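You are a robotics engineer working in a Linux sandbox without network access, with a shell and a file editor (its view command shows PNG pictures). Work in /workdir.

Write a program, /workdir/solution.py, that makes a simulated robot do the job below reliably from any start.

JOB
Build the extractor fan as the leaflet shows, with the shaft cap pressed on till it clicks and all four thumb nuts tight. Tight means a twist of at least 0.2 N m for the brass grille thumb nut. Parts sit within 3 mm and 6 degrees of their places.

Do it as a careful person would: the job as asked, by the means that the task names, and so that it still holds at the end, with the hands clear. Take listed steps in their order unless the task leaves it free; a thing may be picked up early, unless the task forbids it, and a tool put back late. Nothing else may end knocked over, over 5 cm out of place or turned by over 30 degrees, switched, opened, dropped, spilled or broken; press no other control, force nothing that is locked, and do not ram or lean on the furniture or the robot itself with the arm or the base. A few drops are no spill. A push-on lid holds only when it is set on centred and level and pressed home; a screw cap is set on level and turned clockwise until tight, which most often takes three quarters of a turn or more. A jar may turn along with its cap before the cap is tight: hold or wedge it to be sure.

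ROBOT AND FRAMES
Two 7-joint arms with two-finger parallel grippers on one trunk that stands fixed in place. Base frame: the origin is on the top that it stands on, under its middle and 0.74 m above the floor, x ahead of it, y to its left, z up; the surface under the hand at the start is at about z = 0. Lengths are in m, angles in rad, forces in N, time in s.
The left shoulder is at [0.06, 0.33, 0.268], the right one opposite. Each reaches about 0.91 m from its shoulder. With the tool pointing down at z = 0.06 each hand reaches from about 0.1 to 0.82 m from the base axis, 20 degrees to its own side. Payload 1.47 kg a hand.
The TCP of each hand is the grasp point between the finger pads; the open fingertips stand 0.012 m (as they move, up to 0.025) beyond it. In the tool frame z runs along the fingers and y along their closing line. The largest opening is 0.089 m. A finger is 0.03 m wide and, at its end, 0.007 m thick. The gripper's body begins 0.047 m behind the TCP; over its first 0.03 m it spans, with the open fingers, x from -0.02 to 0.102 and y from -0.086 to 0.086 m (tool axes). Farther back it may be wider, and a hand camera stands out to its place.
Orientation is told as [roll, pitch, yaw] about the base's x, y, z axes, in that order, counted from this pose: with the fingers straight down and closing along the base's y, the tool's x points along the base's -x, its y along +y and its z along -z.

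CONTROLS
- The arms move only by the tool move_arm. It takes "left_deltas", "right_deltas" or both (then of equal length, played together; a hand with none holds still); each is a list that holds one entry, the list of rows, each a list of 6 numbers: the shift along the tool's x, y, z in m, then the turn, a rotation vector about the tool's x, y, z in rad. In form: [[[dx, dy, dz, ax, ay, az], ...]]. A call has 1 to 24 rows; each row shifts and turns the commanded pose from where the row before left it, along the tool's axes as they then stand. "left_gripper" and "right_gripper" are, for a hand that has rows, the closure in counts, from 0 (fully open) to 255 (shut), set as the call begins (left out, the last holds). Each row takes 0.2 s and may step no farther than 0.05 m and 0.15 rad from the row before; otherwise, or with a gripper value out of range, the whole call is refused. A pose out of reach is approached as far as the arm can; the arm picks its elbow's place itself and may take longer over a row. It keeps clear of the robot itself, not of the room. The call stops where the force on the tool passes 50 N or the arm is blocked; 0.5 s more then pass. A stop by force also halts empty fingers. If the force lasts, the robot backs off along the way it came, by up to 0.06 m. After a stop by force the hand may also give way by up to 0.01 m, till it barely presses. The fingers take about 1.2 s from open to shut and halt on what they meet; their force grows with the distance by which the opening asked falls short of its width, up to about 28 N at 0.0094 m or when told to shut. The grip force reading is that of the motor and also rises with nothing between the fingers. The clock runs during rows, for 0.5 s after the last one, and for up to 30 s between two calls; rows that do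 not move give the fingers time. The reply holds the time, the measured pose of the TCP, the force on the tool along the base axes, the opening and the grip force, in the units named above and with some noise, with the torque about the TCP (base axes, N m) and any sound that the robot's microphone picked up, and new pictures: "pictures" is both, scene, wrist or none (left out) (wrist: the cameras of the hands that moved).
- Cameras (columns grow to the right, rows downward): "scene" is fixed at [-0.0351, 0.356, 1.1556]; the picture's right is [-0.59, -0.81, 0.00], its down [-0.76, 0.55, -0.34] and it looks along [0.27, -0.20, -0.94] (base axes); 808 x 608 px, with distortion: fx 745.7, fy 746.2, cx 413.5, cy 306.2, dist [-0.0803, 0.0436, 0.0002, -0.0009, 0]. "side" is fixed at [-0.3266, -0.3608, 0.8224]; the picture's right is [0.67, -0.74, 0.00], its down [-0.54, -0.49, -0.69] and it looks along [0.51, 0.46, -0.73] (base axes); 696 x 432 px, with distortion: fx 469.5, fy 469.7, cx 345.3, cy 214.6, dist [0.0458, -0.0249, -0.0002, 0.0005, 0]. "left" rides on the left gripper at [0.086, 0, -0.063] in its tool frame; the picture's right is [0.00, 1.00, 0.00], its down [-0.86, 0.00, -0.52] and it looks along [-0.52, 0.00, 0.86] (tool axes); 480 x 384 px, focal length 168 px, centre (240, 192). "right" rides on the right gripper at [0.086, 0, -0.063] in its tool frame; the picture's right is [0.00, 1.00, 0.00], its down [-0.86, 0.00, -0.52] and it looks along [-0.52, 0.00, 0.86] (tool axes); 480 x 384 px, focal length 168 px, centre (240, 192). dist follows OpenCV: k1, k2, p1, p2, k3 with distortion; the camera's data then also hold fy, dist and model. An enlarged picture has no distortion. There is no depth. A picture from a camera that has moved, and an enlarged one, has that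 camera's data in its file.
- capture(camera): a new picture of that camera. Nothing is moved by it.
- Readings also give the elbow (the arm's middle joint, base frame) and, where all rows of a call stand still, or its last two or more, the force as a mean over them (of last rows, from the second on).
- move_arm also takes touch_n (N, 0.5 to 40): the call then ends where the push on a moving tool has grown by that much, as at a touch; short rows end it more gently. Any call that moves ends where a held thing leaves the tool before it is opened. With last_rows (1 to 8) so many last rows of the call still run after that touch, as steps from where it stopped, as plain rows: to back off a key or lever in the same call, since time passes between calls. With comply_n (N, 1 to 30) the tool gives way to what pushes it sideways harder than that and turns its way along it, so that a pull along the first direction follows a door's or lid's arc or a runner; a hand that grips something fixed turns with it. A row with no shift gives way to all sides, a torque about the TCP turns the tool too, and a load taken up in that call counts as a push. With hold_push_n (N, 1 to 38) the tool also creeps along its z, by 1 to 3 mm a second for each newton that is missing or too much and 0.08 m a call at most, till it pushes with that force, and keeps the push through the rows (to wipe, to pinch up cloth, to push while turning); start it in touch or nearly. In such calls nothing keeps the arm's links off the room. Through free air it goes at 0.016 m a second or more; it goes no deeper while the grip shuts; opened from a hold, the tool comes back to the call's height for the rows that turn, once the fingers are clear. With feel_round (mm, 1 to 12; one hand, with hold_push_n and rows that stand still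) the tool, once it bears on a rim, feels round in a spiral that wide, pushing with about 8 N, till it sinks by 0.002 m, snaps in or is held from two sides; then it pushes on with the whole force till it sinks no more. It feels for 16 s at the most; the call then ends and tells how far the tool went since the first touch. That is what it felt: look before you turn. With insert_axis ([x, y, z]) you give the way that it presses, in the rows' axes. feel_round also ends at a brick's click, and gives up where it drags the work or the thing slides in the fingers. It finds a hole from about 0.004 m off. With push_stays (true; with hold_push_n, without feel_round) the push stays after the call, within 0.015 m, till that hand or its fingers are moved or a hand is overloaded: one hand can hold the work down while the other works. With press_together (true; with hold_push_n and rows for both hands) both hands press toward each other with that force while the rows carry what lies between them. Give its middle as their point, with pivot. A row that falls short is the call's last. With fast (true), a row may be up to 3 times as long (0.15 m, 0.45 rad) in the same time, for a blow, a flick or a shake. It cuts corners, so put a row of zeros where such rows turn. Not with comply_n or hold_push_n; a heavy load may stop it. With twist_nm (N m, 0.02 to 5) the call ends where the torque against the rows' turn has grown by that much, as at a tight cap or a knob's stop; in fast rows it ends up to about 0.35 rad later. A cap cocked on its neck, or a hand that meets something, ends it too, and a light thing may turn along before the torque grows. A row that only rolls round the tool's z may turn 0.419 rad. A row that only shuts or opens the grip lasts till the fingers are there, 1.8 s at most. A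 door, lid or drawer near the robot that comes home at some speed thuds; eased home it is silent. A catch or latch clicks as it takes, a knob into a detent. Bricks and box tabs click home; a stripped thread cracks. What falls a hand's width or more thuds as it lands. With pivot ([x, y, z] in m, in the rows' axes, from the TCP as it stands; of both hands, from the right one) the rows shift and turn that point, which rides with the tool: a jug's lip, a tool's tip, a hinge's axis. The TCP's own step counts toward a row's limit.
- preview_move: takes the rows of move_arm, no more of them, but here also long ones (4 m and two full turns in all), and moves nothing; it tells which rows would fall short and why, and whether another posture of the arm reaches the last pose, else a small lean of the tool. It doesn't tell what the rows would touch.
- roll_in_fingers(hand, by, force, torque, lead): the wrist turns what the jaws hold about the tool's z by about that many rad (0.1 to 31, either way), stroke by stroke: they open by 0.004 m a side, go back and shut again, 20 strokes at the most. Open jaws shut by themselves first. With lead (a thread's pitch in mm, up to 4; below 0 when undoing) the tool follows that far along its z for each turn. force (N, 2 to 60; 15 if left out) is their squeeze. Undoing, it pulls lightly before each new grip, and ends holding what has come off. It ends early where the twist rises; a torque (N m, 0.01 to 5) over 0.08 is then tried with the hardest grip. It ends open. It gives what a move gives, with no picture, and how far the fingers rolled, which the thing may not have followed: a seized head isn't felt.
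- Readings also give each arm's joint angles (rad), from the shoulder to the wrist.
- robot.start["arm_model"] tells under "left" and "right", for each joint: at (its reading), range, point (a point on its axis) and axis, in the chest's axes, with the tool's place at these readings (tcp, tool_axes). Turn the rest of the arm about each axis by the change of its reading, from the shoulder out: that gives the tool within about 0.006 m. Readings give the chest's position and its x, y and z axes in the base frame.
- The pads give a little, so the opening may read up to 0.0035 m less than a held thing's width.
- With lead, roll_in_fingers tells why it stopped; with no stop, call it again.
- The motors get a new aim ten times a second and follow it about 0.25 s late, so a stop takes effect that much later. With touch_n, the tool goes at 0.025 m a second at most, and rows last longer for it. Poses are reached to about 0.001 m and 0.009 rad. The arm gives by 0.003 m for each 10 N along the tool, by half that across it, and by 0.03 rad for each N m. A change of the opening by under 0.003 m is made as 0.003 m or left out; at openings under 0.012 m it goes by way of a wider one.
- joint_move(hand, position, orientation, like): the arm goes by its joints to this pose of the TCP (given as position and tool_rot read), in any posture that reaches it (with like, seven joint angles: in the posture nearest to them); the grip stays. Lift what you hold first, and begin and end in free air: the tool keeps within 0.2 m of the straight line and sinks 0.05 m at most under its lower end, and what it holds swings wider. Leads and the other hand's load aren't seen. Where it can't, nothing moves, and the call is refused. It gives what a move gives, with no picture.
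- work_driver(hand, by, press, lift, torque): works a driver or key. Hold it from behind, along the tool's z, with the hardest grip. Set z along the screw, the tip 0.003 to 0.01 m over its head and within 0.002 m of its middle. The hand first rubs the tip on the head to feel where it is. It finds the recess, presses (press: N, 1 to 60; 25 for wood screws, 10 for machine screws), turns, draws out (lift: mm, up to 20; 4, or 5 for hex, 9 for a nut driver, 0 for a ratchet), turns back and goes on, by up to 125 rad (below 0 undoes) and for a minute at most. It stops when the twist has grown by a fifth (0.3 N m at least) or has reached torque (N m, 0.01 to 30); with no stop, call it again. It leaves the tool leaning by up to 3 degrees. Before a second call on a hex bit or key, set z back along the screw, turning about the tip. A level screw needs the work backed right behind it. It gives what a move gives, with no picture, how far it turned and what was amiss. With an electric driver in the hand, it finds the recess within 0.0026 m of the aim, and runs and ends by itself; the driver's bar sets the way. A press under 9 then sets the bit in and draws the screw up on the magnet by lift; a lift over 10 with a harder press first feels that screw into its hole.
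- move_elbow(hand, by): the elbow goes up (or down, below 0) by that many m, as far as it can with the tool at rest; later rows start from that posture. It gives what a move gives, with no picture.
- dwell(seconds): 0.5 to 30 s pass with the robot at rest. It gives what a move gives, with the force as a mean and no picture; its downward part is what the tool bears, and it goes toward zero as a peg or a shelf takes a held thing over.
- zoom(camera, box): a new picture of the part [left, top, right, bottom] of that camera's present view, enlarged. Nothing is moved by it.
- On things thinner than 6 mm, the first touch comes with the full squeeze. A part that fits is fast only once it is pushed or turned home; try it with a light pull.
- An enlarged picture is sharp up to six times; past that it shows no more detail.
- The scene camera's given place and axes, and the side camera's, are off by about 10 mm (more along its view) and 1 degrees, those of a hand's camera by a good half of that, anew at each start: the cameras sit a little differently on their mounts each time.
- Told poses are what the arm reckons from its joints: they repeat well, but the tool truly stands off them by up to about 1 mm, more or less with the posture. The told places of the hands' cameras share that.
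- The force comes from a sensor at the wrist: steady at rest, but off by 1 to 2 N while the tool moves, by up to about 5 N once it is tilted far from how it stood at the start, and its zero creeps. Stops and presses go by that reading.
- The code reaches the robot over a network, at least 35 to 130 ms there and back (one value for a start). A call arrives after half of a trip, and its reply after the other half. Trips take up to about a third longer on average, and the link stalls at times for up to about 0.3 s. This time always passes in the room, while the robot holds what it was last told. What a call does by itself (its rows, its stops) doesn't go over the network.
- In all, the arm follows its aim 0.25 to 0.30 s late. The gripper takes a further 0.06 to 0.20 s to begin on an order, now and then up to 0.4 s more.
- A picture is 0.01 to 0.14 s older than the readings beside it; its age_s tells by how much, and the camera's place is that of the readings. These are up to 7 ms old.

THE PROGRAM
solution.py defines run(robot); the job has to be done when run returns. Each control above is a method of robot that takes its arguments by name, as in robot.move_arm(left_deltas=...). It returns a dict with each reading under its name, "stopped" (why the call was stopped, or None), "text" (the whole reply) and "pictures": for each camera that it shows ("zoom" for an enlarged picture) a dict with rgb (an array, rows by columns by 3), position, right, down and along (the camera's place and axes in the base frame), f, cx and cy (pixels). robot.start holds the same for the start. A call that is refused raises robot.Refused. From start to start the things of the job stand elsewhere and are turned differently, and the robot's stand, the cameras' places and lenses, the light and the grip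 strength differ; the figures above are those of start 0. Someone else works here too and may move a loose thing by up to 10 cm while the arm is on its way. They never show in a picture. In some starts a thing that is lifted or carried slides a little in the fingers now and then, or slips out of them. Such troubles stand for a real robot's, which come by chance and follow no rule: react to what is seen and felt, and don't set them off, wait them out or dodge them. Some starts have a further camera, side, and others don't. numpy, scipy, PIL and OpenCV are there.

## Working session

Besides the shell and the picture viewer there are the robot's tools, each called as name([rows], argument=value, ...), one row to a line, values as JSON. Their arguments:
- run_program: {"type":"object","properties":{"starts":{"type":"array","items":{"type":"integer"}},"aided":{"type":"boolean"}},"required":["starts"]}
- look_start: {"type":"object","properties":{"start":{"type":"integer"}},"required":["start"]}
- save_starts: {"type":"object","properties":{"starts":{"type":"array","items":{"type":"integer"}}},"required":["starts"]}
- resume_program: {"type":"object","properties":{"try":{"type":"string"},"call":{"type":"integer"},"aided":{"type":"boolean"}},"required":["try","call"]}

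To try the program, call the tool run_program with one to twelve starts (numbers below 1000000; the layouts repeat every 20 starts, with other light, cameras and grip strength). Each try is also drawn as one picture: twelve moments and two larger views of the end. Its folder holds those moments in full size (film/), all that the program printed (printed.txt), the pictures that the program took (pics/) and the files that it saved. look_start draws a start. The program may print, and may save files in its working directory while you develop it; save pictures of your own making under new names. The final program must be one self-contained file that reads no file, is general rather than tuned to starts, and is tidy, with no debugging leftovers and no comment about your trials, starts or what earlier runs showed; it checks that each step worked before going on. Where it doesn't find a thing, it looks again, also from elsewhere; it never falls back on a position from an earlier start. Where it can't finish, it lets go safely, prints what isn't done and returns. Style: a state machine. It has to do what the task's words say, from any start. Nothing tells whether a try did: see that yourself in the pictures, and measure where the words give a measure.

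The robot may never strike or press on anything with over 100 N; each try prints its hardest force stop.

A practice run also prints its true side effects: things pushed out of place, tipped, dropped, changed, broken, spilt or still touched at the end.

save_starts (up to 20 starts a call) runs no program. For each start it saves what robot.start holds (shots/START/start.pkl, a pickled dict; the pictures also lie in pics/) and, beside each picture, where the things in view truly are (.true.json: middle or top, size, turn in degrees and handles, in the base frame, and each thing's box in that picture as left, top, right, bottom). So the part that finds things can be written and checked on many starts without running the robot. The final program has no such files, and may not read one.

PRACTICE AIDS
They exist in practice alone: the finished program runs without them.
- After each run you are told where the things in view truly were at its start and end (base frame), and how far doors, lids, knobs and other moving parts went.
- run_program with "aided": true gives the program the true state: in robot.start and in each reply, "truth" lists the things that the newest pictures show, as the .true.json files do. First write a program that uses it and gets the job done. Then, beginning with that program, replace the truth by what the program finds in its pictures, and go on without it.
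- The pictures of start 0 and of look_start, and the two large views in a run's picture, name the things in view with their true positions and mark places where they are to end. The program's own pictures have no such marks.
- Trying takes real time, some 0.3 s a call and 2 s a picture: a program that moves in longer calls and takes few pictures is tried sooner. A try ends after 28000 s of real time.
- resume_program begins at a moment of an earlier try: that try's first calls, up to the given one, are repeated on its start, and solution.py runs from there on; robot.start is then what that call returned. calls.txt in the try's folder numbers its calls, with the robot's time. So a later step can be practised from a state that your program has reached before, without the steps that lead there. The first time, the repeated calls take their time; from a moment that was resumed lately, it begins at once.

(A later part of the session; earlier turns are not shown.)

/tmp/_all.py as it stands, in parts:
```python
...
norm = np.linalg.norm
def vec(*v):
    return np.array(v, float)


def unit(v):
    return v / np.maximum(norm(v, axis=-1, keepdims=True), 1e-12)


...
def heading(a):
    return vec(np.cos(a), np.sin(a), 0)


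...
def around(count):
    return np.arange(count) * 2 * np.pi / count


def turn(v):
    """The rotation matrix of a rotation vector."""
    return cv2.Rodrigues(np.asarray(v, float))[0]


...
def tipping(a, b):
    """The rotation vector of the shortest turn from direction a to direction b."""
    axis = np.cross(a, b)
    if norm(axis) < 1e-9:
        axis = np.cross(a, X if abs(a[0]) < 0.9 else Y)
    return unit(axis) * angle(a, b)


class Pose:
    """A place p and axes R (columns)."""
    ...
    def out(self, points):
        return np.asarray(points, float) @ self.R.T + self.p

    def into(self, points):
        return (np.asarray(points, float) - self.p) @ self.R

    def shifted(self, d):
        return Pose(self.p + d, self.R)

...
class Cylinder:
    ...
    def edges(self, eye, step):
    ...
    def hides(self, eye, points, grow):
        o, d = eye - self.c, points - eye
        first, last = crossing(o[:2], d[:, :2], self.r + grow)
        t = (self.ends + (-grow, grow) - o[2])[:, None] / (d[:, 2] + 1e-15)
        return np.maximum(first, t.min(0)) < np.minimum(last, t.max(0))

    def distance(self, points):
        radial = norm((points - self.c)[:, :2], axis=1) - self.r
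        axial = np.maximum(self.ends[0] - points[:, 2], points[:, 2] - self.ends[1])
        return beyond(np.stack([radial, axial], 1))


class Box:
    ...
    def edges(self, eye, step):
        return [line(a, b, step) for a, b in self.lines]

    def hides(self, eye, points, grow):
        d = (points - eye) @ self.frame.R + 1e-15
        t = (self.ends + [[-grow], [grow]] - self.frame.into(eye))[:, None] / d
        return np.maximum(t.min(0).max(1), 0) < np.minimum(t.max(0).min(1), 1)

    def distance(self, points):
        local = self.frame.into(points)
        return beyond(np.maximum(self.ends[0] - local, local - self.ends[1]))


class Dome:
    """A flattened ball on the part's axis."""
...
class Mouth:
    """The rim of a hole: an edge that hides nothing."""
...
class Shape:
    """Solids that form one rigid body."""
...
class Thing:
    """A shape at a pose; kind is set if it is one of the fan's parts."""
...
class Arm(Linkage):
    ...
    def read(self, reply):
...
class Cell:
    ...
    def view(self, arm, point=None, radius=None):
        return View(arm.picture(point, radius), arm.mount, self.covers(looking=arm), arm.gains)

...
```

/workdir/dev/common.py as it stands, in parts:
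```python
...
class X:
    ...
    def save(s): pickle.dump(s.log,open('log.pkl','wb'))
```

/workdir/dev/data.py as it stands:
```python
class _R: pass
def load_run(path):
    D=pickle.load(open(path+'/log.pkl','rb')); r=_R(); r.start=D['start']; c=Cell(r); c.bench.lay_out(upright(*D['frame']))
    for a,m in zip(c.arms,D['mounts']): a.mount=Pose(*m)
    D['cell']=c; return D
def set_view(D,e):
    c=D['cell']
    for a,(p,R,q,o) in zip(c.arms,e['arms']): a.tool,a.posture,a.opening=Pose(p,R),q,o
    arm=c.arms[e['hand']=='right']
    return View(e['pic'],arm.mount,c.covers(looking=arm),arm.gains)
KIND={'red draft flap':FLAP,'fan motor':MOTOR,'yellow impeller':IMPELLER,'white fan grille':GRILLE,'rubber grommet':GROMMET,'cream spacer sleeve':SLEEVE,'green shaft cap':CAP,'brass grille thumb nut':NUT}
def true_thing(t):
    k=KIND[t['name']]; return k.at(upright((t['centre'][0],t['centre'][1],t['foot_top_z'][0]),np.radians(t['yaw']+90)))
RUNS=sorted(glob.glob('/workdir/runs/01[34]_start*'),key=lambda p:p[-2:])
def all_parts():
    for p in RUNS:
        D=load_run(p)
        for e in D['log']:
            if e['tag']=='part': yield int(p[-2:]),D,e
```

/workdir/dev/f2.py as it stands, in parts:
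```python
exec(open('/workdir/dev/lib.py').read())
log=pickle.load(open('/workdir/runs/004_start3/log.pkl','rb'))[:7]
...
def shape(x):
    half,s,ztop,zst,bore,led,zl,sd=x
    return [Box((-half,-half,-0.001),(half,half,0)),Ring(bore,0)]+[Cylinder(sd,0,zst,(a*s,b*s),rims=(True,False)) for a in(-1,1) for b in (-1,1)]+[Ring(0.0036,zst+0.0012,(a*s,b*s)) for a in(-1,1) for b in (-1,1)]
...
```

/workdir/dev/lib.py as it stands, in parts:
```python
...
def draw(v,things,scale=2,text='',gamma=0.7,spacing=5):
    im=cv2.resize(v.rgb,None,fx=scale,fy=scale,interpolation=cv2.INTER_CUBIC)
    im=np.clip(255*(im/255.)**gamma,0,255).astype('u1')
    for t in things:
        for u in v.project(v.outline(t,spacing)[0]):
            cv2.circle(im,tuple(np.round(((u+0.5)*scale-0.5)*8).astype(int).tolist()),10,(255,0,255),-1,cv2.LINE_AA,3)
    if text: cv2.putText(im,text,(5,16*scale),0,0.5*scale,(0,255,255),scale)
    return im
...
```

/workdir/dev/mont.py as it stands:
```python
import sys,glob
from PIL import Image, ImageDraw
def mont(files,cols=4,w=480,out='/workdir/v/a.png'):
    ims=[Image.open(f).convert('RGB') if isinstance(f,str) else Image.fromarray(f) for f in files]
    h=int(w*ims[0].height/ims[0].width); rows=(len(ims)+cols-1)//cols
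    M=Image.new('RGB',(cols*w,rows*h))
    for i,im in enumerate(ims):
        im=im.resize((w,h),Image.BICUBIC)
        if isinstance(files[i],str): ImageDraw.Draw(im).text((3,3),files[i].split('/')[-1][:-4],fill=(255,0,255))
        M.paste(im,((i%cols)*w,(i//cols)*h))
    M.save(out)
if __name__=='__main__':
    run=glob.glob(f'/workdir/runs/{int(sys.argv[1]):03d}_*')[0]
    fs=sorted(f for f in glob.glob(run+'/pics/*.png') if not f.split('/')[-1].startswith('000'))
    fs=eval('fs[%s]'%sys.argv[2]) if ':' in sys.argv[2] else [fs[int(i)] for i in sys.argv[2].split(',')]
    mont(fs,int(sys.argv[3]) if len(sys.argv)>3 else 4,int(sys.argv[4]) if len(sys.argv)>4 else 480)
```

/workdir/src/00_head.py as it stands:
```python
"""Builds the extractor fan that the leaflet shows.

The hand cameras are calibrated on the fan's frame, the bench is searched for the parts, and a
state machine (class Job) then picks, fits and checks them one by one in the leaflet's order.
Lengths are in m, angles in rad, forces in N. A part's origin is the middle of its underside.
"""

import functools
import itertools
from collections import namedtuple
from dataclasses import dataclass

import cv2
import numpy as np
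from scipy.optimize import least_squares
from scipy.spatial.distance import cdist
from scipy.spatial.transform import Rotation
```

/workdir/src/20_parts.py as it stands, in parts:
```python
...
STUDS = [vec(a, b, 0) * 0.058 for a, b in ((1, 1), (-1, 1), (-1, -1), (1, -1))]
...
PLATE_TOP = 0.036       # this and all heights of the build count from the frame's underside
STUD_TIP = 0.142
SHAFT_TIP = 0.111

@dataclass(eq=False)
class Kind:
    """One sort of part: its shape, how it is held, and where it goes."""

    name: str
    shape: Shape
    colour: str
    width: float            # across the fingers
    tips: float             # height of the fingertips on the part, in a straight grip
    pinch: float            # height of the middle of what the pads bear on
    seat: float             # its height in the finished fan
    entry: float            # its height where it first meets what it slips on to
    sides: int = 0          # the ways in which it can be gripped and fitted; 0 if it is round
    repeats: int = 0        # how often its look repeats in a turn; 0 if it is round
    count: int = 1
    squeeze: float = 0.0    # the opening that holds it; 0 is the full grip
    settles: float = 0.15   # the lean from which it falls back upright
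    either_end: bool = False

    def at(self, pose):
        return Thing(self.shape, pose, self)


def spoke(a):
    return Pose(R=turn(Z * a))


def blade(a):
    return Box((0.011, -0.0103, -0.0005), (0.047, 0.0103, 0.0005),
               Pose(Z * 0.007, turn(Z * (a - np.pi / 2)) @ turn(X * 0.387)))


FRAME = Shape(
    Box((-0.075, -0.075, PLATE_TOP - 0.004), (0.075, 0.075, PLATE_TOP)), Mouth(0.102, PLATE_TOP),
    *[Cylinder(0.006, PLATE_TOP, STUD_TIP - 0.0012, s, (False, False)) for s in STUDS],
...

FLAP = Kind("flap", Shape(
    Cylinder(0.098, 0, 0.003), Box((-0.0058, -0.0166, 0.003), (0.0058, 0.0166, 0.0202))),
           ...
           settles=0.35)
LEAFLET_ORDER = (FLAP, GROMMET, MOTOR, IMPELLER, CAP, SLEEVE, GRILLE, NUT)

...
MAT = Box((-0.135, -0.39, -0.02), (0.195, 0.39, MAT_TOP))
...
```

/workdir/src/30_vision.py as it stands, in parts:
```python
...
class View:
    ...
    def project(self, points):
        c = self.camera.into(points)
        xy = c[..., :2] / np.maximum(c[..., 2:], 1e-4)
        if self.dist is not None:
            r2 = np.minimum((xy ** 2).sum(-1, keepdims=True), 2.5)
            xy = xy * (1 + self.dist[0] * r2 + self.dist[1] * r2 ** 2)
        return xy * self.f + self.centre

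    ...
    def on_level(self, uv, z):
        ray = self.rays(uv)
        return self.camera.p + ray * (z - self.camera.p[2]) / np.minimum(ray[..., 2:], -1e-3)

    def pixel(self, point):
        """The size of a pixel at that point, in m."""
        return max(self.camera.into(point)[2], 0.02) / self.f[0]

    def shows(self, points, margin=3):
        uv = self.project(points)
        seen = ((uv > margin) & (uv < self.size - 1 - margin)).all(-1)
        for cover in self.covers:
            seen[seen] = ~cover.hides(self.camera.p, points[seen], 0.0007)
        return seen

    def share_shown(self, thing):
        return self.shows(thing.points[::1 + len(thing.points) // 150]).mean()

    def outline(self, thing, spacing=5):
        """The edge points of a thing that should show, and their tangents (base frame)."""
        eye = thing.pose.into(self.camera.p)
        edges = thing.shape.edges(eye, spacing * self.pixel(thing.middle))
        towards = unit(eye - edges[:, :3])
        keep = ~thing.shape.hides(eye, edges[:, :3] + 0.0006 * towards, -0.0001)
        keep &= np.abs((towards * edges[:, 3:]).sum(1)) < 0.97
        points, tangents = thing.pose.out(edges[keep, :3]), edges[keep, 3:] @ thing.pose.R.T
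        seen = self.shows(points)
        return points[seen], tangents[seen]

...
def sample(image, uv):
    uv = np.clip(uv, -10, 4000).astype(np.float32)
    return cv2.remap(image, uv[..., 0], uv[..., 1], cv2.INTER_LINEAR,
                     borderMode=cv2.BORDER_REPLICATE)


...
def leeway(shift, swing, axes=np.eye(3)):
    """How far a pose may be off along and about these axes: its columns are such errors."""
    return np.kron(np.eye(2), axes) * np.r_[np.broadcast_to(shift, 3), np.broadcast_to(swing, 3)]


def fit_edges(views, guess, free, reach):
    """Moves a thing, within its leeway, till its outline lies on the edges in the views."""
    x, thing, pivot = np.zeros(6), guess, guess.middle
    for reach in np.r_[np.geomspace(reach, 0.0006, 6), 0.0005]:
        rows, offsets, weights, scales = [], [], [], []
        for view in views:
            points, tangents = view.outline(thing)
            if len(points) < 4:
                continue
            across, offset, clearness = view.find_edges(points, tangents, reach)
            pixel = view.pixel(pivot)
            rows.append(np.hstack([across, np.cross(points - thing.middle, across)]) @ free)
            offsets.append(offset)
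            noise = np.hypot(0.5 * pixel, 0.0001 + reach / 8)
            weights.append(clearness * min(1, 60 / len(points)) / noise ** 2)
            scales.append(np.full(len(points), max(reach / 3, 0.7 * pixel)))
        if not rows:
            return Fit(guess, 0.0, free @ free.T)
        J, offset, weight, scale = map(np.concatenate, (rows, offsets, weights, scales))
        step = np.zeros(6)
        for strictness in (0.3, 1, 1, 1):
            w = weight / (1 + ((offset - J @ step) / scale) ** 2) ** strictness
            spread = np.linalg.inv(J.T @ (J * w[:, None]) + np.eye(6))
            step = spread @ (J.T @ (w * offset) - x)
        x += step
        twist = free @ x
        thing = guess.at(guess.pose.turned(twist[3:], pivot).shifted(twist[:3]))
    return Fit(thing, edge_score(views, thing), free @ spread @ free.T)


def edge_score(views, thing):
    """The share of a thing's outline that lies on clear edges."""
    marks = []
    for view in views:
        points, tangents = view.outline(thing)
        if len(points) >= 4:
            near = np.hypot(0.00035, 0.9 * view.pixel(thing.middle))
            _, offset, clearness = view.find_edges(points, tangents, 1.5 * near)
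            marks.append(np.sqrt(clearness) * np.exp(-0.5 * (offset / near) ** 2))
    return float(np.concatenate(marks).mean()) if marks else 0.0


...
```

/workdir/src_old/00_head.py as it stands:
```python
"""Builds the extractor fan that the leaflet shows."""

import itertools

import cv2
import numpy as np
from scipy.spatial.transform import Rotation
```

View /workdir/v/a.png

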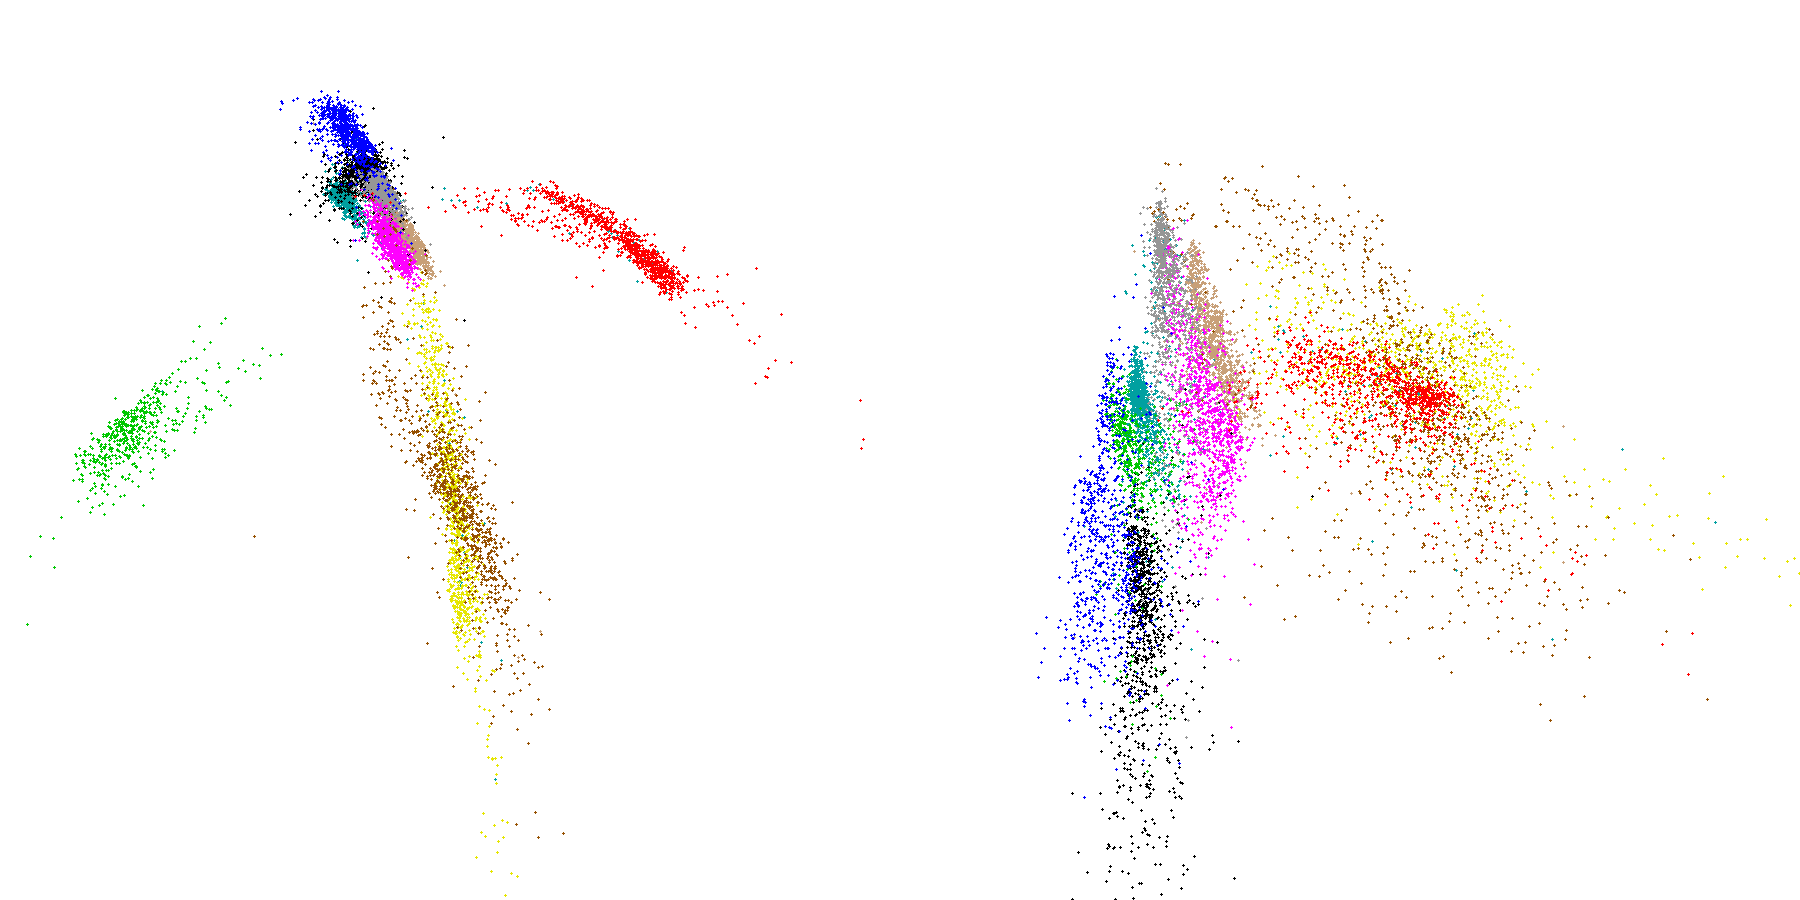

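```bash
cd /workdir && python3 - <<'P'
s=open('src/20_parts.py').read()
a=s.index('@dataclass'); b=s.index('def spoke')
s=s[:a]+'''@dataclass(eq=False)
class Kind:
    """One sort of part: its shape (main body first), its look, how it is held, where it goes."""

    name: str
    shape: Shape
    colour: str
    blot: float             # radius of its patch of colour
    leans: tuple            # the leans in which it may be found lying
    width: float            # across the fingers
    tips: float             # height of the fingertips on the part, in a straight grip
    pinch: float            # height of the middle of what the pads bear on
    seat: float             # its height in the finished fan
    entry: float            # its height where it first meets what it slips on to
    sides: int = 0          # the ways in which it can be gripped and fitted; 0 if it is round
    repeats: int = 0        # how often its look repeats in a turn; 0 if it is round
    count: int = 1
    squeeze: float = 0.0    # the opening that holds it; 0 is the full grip
    settles: float = 0.15   # the lean from which it falls back upright
    either_end: bool = False

    def at(self, pose):
        return Thing(self.shape, pose, self)

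    @functools.cached_property
    def attitudes(self):
        """The ways in which it may lie, closely enough spaced for a fit to start from."""
        step = 0.4 if self.shape.radius < 0.02 else 0.18
        yaws = around(1 + int(2 * np.pi / self.repeats / step)) / self.repeats if self.repeats else [0]
        return [turn(lean * heading(towards)) @ turn(Z * yaw) for lean in self.leans
                for towards in around(1 + int(2 * np.pi * np.sin(lean) / step)) for yaw in yaws]


'''+s[b:]
a=s.index('FLAP = Kind'); b=s.index('LEAFLET_ORDER')
s=s[:a]+'''ANY_LEAN = (0, 0.4, 0.8, 1.2, np.pi / 2, 2.2, np.pi)
FLAP = Kind(
    "flap", Shape(Cylinder(0.098, 0, 0.003), Box((-0.0058, -0.0166, 0.003), (0.0058, 0.0166, 0.0202))),
    "red", blot=0.045, leans=(0,), width=0.012, tips=0.006, pinch=0.014, seat=0.010,
    entry=PLATE_TOP, sides=2, repeats=2)
GROMMET = Kind(
    "grommet", Shape(Cylinder(0.016, 0, 0.012), Mouth(0.007, 0), Mouth(0.007, 0.012)),
    "black", blot=0.008, leans=ANY_LEAN[:5], width=0.016, tips=0.0025, pinch=0.006, seat=PLATE_TOP,
    entry=STUD_TIP, count=4, squeeze=0.0148, settles=0.45, either_end=True)
MOTOR = Kind(
    "motor", Shape(
        Cylinder(0.044, 0, 0.0366), Cylinder(0.038, 0.0366, 0.042, rims=(False, True)),
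        Cylinder(0.006, 0.042, 0.0738, rims=(False, False)), Mouth(0.0036, 0.075),
        *[Box((0.02, -0.0048, 0.012), (0.075, 0.0048, 0.016), spoke(a + np.pi / 4)) for a in around(4)],
        *[Cylinder(0.0172, 0.012, 0.016, s) for s in STUDS], *[Mouth(0.0087, 0.016, s) for s in STUDS]),
    "blue", blot=0.022, leans=(0, 0.22), width=0.044, tips=0.019, pinch=0.029, seat=PLATE_TOP,
    entry=STUD_TIP - 0.012, sides=4, repeats=4)
IMPELLER = Kind(
    "impeller", Shape(Cylinder(0.026, 0, 0.0262), Mouth(0.0078, 0), Mouth(0.0078, 0.0262),
                      *[blade(a) for a in around(7)]),
    "yellow", blot=0.038, leans=(0, np.pi), width=0.026, tips=0.016, pinch=0.021, seat=0.078,
    entry=SHAFT_TIP, repeats=7)
CAP = Kind(
    "cap", Shape(Cylinder(0.018, 0, 0.012), Dome(0.018, 0.012, 0.003), Mouth(0.007, 0)),
    "green", blot=0.009, leans=ANY_LEAN, width=0.018, tips=0.004, pinch=0.007, seat=0.105,
    entry=SHAFT_TIP, settles=0.4)
SLEEVE = Kind(
    "sleeve", Shape(Cylinder(0.013, 0, 0.072), Mouth(0.007, 0), Mouth(0.007, 0.072)),
    "cream", blot=0.007, leans=(0, np.pi / 2), width=0.013, tips=0.047, pinch=0.058, seat=0.052,
    entry=STUD_TIP, count=4, settles=0.0, either_end=True)
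GRILLE = Kind(
    "grille", Shape(Box((-0.075, -0.075, 0), (0.075, 0.075, 0.005)),
                    Box((-0.0168, -0.0168, 0.005), (0.0168, 0.0168, 0.0195)),
                    *[Mouth(0.0075, 0.005, s) for s in STUDS]),
    "striped", blot=0.055, leans=(0,), width=0.034, tips=0.007, pinch=0.013, seat=0.124,
    entry=STUD_TIP, sides=4, repeats=4)
NUT = Kind(
    "nut", Shape(Cylinder(0.0254, 0.004, 0.014), Cylinder(0.014, 0, 0.004),
                 Mouth(0.007, 0), Mouth(0.0079, 0.014)),
    "yellow", blot=0.012, leans=ANY_LEAN, width=0.025, tips=0.004, pinch=0.009, seat=0.129,
    entry=STUD_TIP, count=4, settles=0.35)
'''+s[b:]
open('src/20_parts.py','w').write(s)

s=open('src/30_vision.py').read()
s=s.replace('''def edge_score(views, thing):
    """The share of a thing's outline that lies on clear edges."""
    marks = []
''','''def edge_marks(views, thing):
    """For each point of a thing's outline, from 0 to 1, how well it lies on a clear edge."""
    marks = [np.zeros(1)]
''').replace('''    return float(np.concatenate(marks).mean()) if marks else 0.0
''','''    return np.concatenate(marks)
''').replace('edge_score(views, thing), free','edge_marks(views, thing).mean(), free')
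open('src/30_vision.py','w').write(s)
P
cat > src/35_find.py <<'P'
# ---------------------------------------------------------------- finding parts in pictures

PART_SCORE = 0.66
COLOUR_SHARE = 0.3


class Patch:
    """A square of a picture, redrawn to scale on a plane; half is its half width in cells."""

    def __init__(self, view, plane, cell, half):
        self.eye, self.plane, self.cell, self.half = view.camera.p, plane, cell, half
        steps = np.arange(-half, half + 1) * cell
        self.points = plane.out(np.stack(np.meshgrid(steps, steps, [0], indexing="ij"), -1)[:, :, 0])
        self.seen = view.shows(self.points.reshape(-1, 3)).reshape(self.points.shape[:2])
        blur, uv = 0.4 * cell / view.pixel(plane.p), view.project(self.points)
        self.log = np.log(sample(cv2.GaussianBlur(view.tone, (0, 0), blur), uv) + 4)
        self.glare = sample(view.rgb, uv)[..., :2].min(2) > 235

    @classmethod
    def facing(cls, view, point, radius):
        return cls(view, Pose(point, turn(tipping(Z, view.camera.p - point))), radius / 16, 42)

    def cells(self, points):
        eye, rays = self.plane.into(self.eye), (points - self.eye) @ self.plane.R
        return (eye[:2] - rays[:, :2] * eye[2] / rays[:, 2:]) / self.cell + self.half

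    def behind(self, thing, grow=0.0):
        """The cells that lie within a thing's silhouette."""
        far = 3 * self.points.reshape(-1, 3) - 2 * self.eye
        return thing.hides(self.eye, far, grow).reshape(self.seen.shape)

    def ridges(self, image, width):
        """By how much the spots and streaks narrower than width stand out of an image."""
        disc = cv2.getStructuringElement(cv2.MORPH_ELLIPSE, (int(width / self.cell) | 1,) * 2)
        return cv2.morphologyEx(image, cv2.MORPH_TOPHAT, disc)

    def colour(self, name):
        """The cells that have a part's colour; the mat counts as grey."""
        red, blue = self.log[..., 0] - self.log[..., 1], self.log[..., 2] - self.log[..., 1]
        light, warm = self.log.mean(2), red - blue
        if name == "red":
            found = red + 0.6 * blue > 0.25
        elif name == "yellow":
            found = (blue < -0.3) & (red > -0.1) & (red + 0.6 * blue < 0.25) | self.glare
        elif name == "green":
            found = (red < -0.25) & (blue < -0.15)
        elif name == "black":
            found = (self.ridges(-light, 0.028) > 0.25) & (np.abs(red) < 0.3) & (blue > -0.2)
        elif name == "blue":
            found = blue + 0.1 * np.minimum(self.ridges(-light, 0.075), 0.8) > 0.12
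        elif name == "cream":
            found = ((self.ridges(warm, 0.024) + 0.5 * self.ridges(light, 0.024) > 0.15)
                     & (warm > 0.08) & (blue > -0.3) & (red < 0.3))
        else:
            bars = (self.ridges(light, 0.02) > 0.25) & (np.abs(warm) < 0.3)
            found = cv2.GaussianBlur(bars.astype(np.float32), (0, 0), 0.008 / self.cell) > 0.25
        return found & self.seen

    def grain(self):
        """The edges as complex numbers: twice the direction across them, and their clearness."""
        dx, dy = np.gradient(cv2.GaussianBlur(self.log, (0, 0), 0.9), axis=(0, 1))
        return ((dx + 1j * dy) ** 2).sum(2) / ((dx ** 2 + dy ** 2).sum(2) + 0.003) * self.seen

    def colour_share(self, thing):
        """How much more of a part's colour lies on its main body than round it."""
        colour, blot = self.colour(thing.kind.colour), thing.kind.blot
        body = self.behind(Thing(Shape(thing.shape.solids[0]), thing.pose), -0.001) & self.seen
        rim = self.behind(thing, 0.5 * blot) & ~self.behind(thing, 0.15 * blot) & self.seen
        return colour[body].sum() / max(body.sum(), 1) - colour[rim].sum() / max(rim.sum(), 1)

    def seeds(self, kind, free):
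        """The points among the free cells where a part's colour gathers, the likeliest first."""
        colour = (self.colour(kind.colour) & free).astype(np.float32)
        share = cv2.GaussianBlur(colour, (0, 0), 0.7 * kind.blot / self.cell)
        around_it = cv2.dilate(share, np.ones((int(3 * kind.blot / self.cell) | 1,) * 2))
        peaks = (share >= around_it) & (share > 0.3)
        return list(self.points[peaks][np.argsort(-share[peaks])])


def likely_poses(view, kind, seed):
    """Slides a part's outline about a seed, in every attitude; gives the best matches first.

    The seed's height is that of the surface on which the part is taken to lie.
    """
    eye, uv = view.camera.p, view.project(seed)
    patch = Patch.facing(view, view.on_level(uv, seed[2] + kind.shape.centre[2]), kind.shape.radius)
    slide = 18
    grain, colour = (sliding_window_view(np.pad(image, slide), (2 * slide + 1,) * 2)
                     for image in (patch.grain(), patch.colour(kind.colour)))
    body = kind.shape.solids[0].points
    body = 0.7 * body + 0.3 * body.mean(0)
    spacing = 2 * patch.cell / view.pixel(patch.plane.p)
    matches = []
    for attitude in kind.attitudes:
        thing = kind.at(Pose(R=attitude))
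        middle = view.on_level(uv, seed[2] + thing.middle[2] - thing.foot)
        thing = kind.at(Pose(middle - thing.middle, attitude))
        points, tangents = view.outline(thing, spacing, whole=True)
        at, inside = patch.cells(points), patch.cells(thing.pose.out(body))
        along = unit(patch.cells(points + 1e-4 * tangents) - at) @ (1, -1j)
        match = (np.tensordot(-along ** 2, grain[tuple(at.round().astype(int).T)], 1).real / len(at)
                 + 0.5 * colour[tuple(inside.round().astype(int).T)].mean(0))
        shift = np.array(np.unravel_index(match.argmax(), match.shape)) - slide
        ray = patch.points[tuple(shift + patch.half)] - eye
        moved = eye + ray * (middle[2] - eye[2]) / ray[2]
        matches.append((match.max(), thing.at(thing.pose.shifted(moved - middle))))
    return [thing for _, thing in sorted(matches, key=lambda match: -match[0])]


def fit_part(view, guess, off):
    """Fits a part that may be off by about so much across the line of sight."""
    sight = turn(tipping(Z, view.camera.p - guess.middle))
    swing = min(2 * off / guess.shape.radius, 0.2)
    return fit_edges([view], guess, leeway((off, off, 0.008), swing, sight), off)


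def is_there(view, fit):
    thing = fit.thing
    return (fit.score > PART_SCORE and view.share_shown(thing) > 0.6 and
            Patch.facing(view, thing.middle, thing.shape.radius).colour_share(thing) > COLOUR_SHARE)


def recognise(view, kind, seed):
    """The part of that kind which lies at a seed, or None."""
    guesses = likely_poses(view, kind, seed)
    guesses = guesses[:5] + [guess for guess in guesses[5:] if guess.pose.tilt < 0.01][:1]
    fits = [fit_part(view, guess, kind.shape.radius / 8) for guess in guesses]
    best = max(fits, key=lambda fit: (edge_marks([view], fit.thing) - 0.55).sum())
    return best if is_there(view, best) else None
P
python3 - <<'P'
s=open('/workdir/src/30_vision.py').read()
s=s.replace('''    def outline(self, thing, spacing=5):
        """The edge points of a thing that should show, and their tangents (base frame)."""''','''    def outline(self, thing, spacing=5, whole=False):
        """The edge points of a thing that should show, and their tangents (base frame)."""''').replace('''        seen = self.shows(points)
        return points[seen]''','''        seen = slice(None) if whole else self.shows(points)
        return points[seen]''')
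open('/workdir/src/30_vision.py','w').write(s)
s=open('/workdir/src/00_head.py').read()
s=s.replace('import numpy as np\n','import numpy as np\nfrom numpy.lib.stride_tricks import sliding_window_view\n')
open('/workdir/src/00_head.py','w').write(s)
s=open('/workdir/dev/data.py').read()
s=s.replace("    D['cell']=c; return D","""    D['cell']=c
    g=np.stack(np.meshgrid(np.arange(2,480,4),np.arange(2,384,4)),-1).reshape(-1,2).astype(float)
    for e in D['log']:
        if e['tag']=='frame':
            v=set_view(D,e); P=v.on_level(g,0.009); mat=v.shows(P)&(MAT.distance(c.bench.origin.into(P)-Z*0.015)<-0.004)
            m=np.median(sample(v.tone,g[None,mat])[0],0); c.arms[e['hand']=='right'].gains=m.mean()/m
    return D""")
open('/workdir/dev/data.py','w').write(s)
P
cat > /tmp/t4.py <<'P'
exec(open('/workdir/dev/lib.py').read()); exec(open('/workdir/dev/data.py').read())
from collections import defaultdict
rng=np.random.default_rng(0); R=defaultdict(list); bad=[]
only=sys.argv[1].split(',') if len(sys.argv)>1 else None
for s,D,e in all_parts():
    t=e['truth']; k=KIND[t['name']]
    if only and k.name not in only: continue
    v=set_view(D,e); c=vec(*t['centre']); seed=v.on_level(v.project(c+rng.normal(0,0.15,3)*k.shape.radius),0.005)
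    t0=time.time(); g=likely_poses(v,k,seed); t1=time.time()
    g=g[:5]+[x for x in g[5:] if x.pose.tilt<0.01][:1]
    fits=[fit_part(v,x,k.shape.radius/8) for x in g]; f=max(fits,key=lambda f:(edge_marks([v],f.thing)-0.55).sum()); th=f.thing
    cs=Patch.facing(v,th.middle,th.shape.radius).colour_share(th)
    ray=unit(c-v.camera.p); d=th.middle-c; tl=np.degrees(th.pose.tilt); tl=min(tl,180-tl) if k.either_end else tl
    r=(f.score,cs,norm(d-ray*(d@ray))*1e3,d@ray*1e3,tl-t['tilt'],t1-t0,time.time()-t1); R[k.name].append(r)
    if r[0]<0.72 or cs<0.4 or r[2]>2.5 or abs(r[4])>12: bad.append(draw(v,[th],1,f'{s} {r[0]:.2f} {cs:.2f} {r[2]:.1f} t{tl:.0f}/{t["tilt"]}'))
for k,a in R.items():
    a=np.array(a); print(f'{k:9s}',*[f'{n} {np.percentile(a[:,i],[0,10,50,90,100]).round(2 if i<2 else 1)}' for i,n in enumerate(['sc','col','lat','dep','tilt'])],a[:,5:].mean(0).round(2))
print(len(bad))
if bad: mont(bad[:24],6,320)
P
time python3 /tmp/t4.py
```

```text
motor     sc [0.72 0.77 0.83 0.87 0.91] col [0.79 0.81 0.92 0.98 1.  ] lat [0.1 0.3 0.7 1.4 2. ] dep [-0.4  0.   0.7  1.   1.2] tilt [0.  0.  0.1 0.4 0.5] [0.23 0.36]
nut       sc [0.68 0.9  0.93 0.96 0.97] col [0.9  0.94 0.99 1.   1.  ] lat [0.1 0.3 0.7 1.4 2. ] dep [-11.8  -0.6   0.4   1.1   4.7] tilt [-4.2  0.1  0.5  4.3 15.7] [0.07 0.1 ]
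sleeve    sc [0.79 0.83 0.9  0.96 0.97] col [0.88 0.96 1.   1.   1.  ] lat [0.2 0.3 0.6 1.3 2.5] dep [-2.6 -2.2 -1.3  0.2  1.3] tilt [0.  0.1 0.2 0.4 1.9] [0.03 0.09]
flap      sc [0.82 0.84 0.88 0.92 0.94] col [1. 1. 1. 1. 1.] lat [0.1 0.2 0.6 1.3 1.6] dep [-0.4  0.1  0.4  0.7  0.9] tilt [0.  0.1 0.2 0.3 0.8] [0.03 0.17]
grommet   sc [0.87 0.92 0.95 0.96 0.98] col [0.66 0.81 0.94 1.   1.  ] lat [0.  0.3 0.7 1.3 2. ] dep [-2.  -0.7 -0.   0.6  1.7] tilt [-0.5  0.3  0.6  1.   5.4] [0.06 0.1 ]
impeller  sc [0.87 0.87 0.89 0.91 0.91] col [0.9 1.  1.  1.  1. ] lat [0.2 0.4 0.7 1.5 2.3] dep [-0.8 -0.6 -0.   0.5  0.6] tilt [0.2 0.2 0.3 0.4 0.5] [0.04 0.36]
grille    sc [0.51 0.85 0.91 0.95 0.95] col [0.   0.01 0.05 0.11 0.16] lat [ 0.2  0.3  0.8  1.3 16.7] dep [-1.5 -0.3  0.1  0.6 16.3] tilt [ 0.   0.1  0.2  0.3 12.9] [0.02 0.18]
cap       sc [0.79 0.89 0.95 0.96 0.96] col [0.96 0.98 1.   1.   1.  ] lat [0.3 0.4 0.8 1.1 1.8] dep [-0.6 -0.2  0.8  1.5  2.1] tilt [-0.   0.   0.3  1.1  4.7] [0.07 0.09]
37
real	1m22.291s
user	2m14.729s
sys	0m0.194s
```

```bash
cd /workdir && export OMP_NUM_THREADS=1 OPENBLAS_NUM_THREADS=1 && sed -i 's/or cs<0.4 or/or (cs<0.4 and k is not GRILLE) or/; s/abs(r\[4\])>12/abs(r[4])>6 or abs(r[3])>4/' /tmp/t4.py && python3 /tmp/t4.py nut,grille,motor
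```

```text
motor     sc [0.53 0.77 0.83 0.87 0.91] col [0.79 0.81 0.92 0.98 1.  ] lat [0.1 0.3 0.8 1.6 3.7] dep [-0.4  0.   0.7  1.   1.2] tilt [0.  0.  0.1 0.5 8.7] [0.21 0.37]
nut       sc [0.86 0.9  0.93 0.97 0.97] col [0.9  0.94 0.99 1.   1.  ] lat [0.1 0.4 0.7 1.5 2.4] dep [-1.8 -0.5  0.4  1.   4.7] tilt [-0.4  0.1  0.5  4.2 15.6] [0.06 0.11]
grille    sc [0.41 0.85 0.91 0.95 0.95] col [0.   0.01 0.05 0.1  0.18] lat [ 0.2  0.3  0.8  1.3 17.5] dep [-0.5 -0.3  0.1  0.7 17.6] tilt [ 0.1  0.1  0.2  0.3 12.6] [0.02 0.19]
8
```

View /workdir/v/a.png

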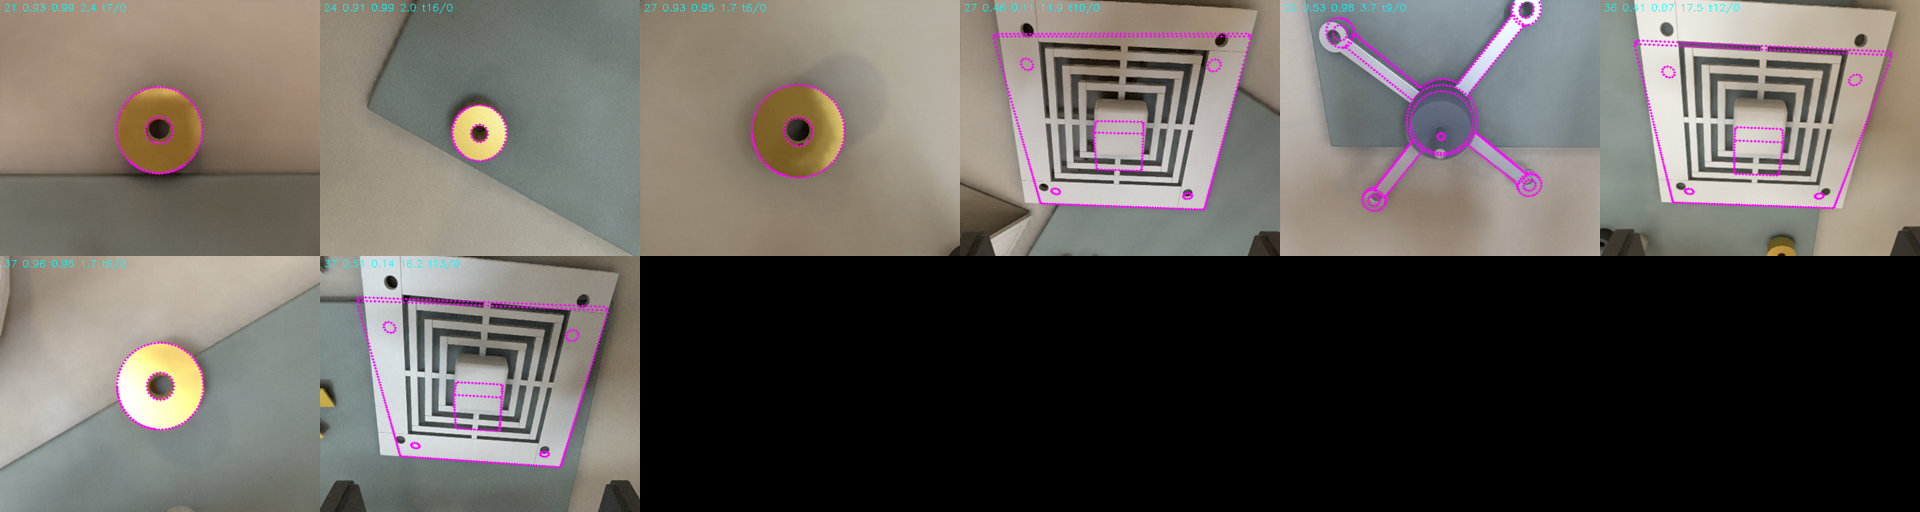

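```bash
cd /workdir && ls src && cat > /tmp/t5.py <<'P'
exec(open('/workdir/dev/lib.py').read()); exec(open('/workdir/dev/data.py').read())
# grille slot layout, measured in the grille's own frame
prof=[]; ims=[]
for s,D,e in all_parts():
    t=e['truth']; k=KIND[t['name']]
    if k is not GRILLE: continue
    v=set_view(D,e); f=fit_part(v,true_thing(t),0.003)
    if f.score<0.88: continue
    g=np.arange(-0.08,0.08,0.00025); P=f.thing.pose.out(np.stack(np.meshgrid(g,g,[0.005],indexing='ij'),-1)[:,:,0])
    im=sample(v.tone,v.project(P)).mean(2); im/=np.percentile(im,80); ims+= [np.rot90(im,i) for i in range(4)]
m=np.mean(ims,0); Image.fromarray(np.clip(m*220,0,255).astype('u1')).save('v/a.png')
row=m[320+30,320:]; d=np.gradient(row)
print([(round(i*0.25,1),int(np.sign(d[i]))) for i in range(1,319) if abs(d[i])>0.02 and abs(d[i])>=abs(d[i-1]) and abs(d[i])>abs(d[i+1])])
P
OMP_NUM_THREADS=1 python3 /tmp/t5.py
```

```text
00_head.py
10_geometry.py
20_parts.py
30_vision.py
35_find.py
40_arm.py
45_cell.py
[(17.2, -1), (23.5, 1), (28.5, -1), (33.5, 1), (38.5, -1), (43.5, 1), (48.5, -1), (51.8, 1), (75.0, -1)]
```

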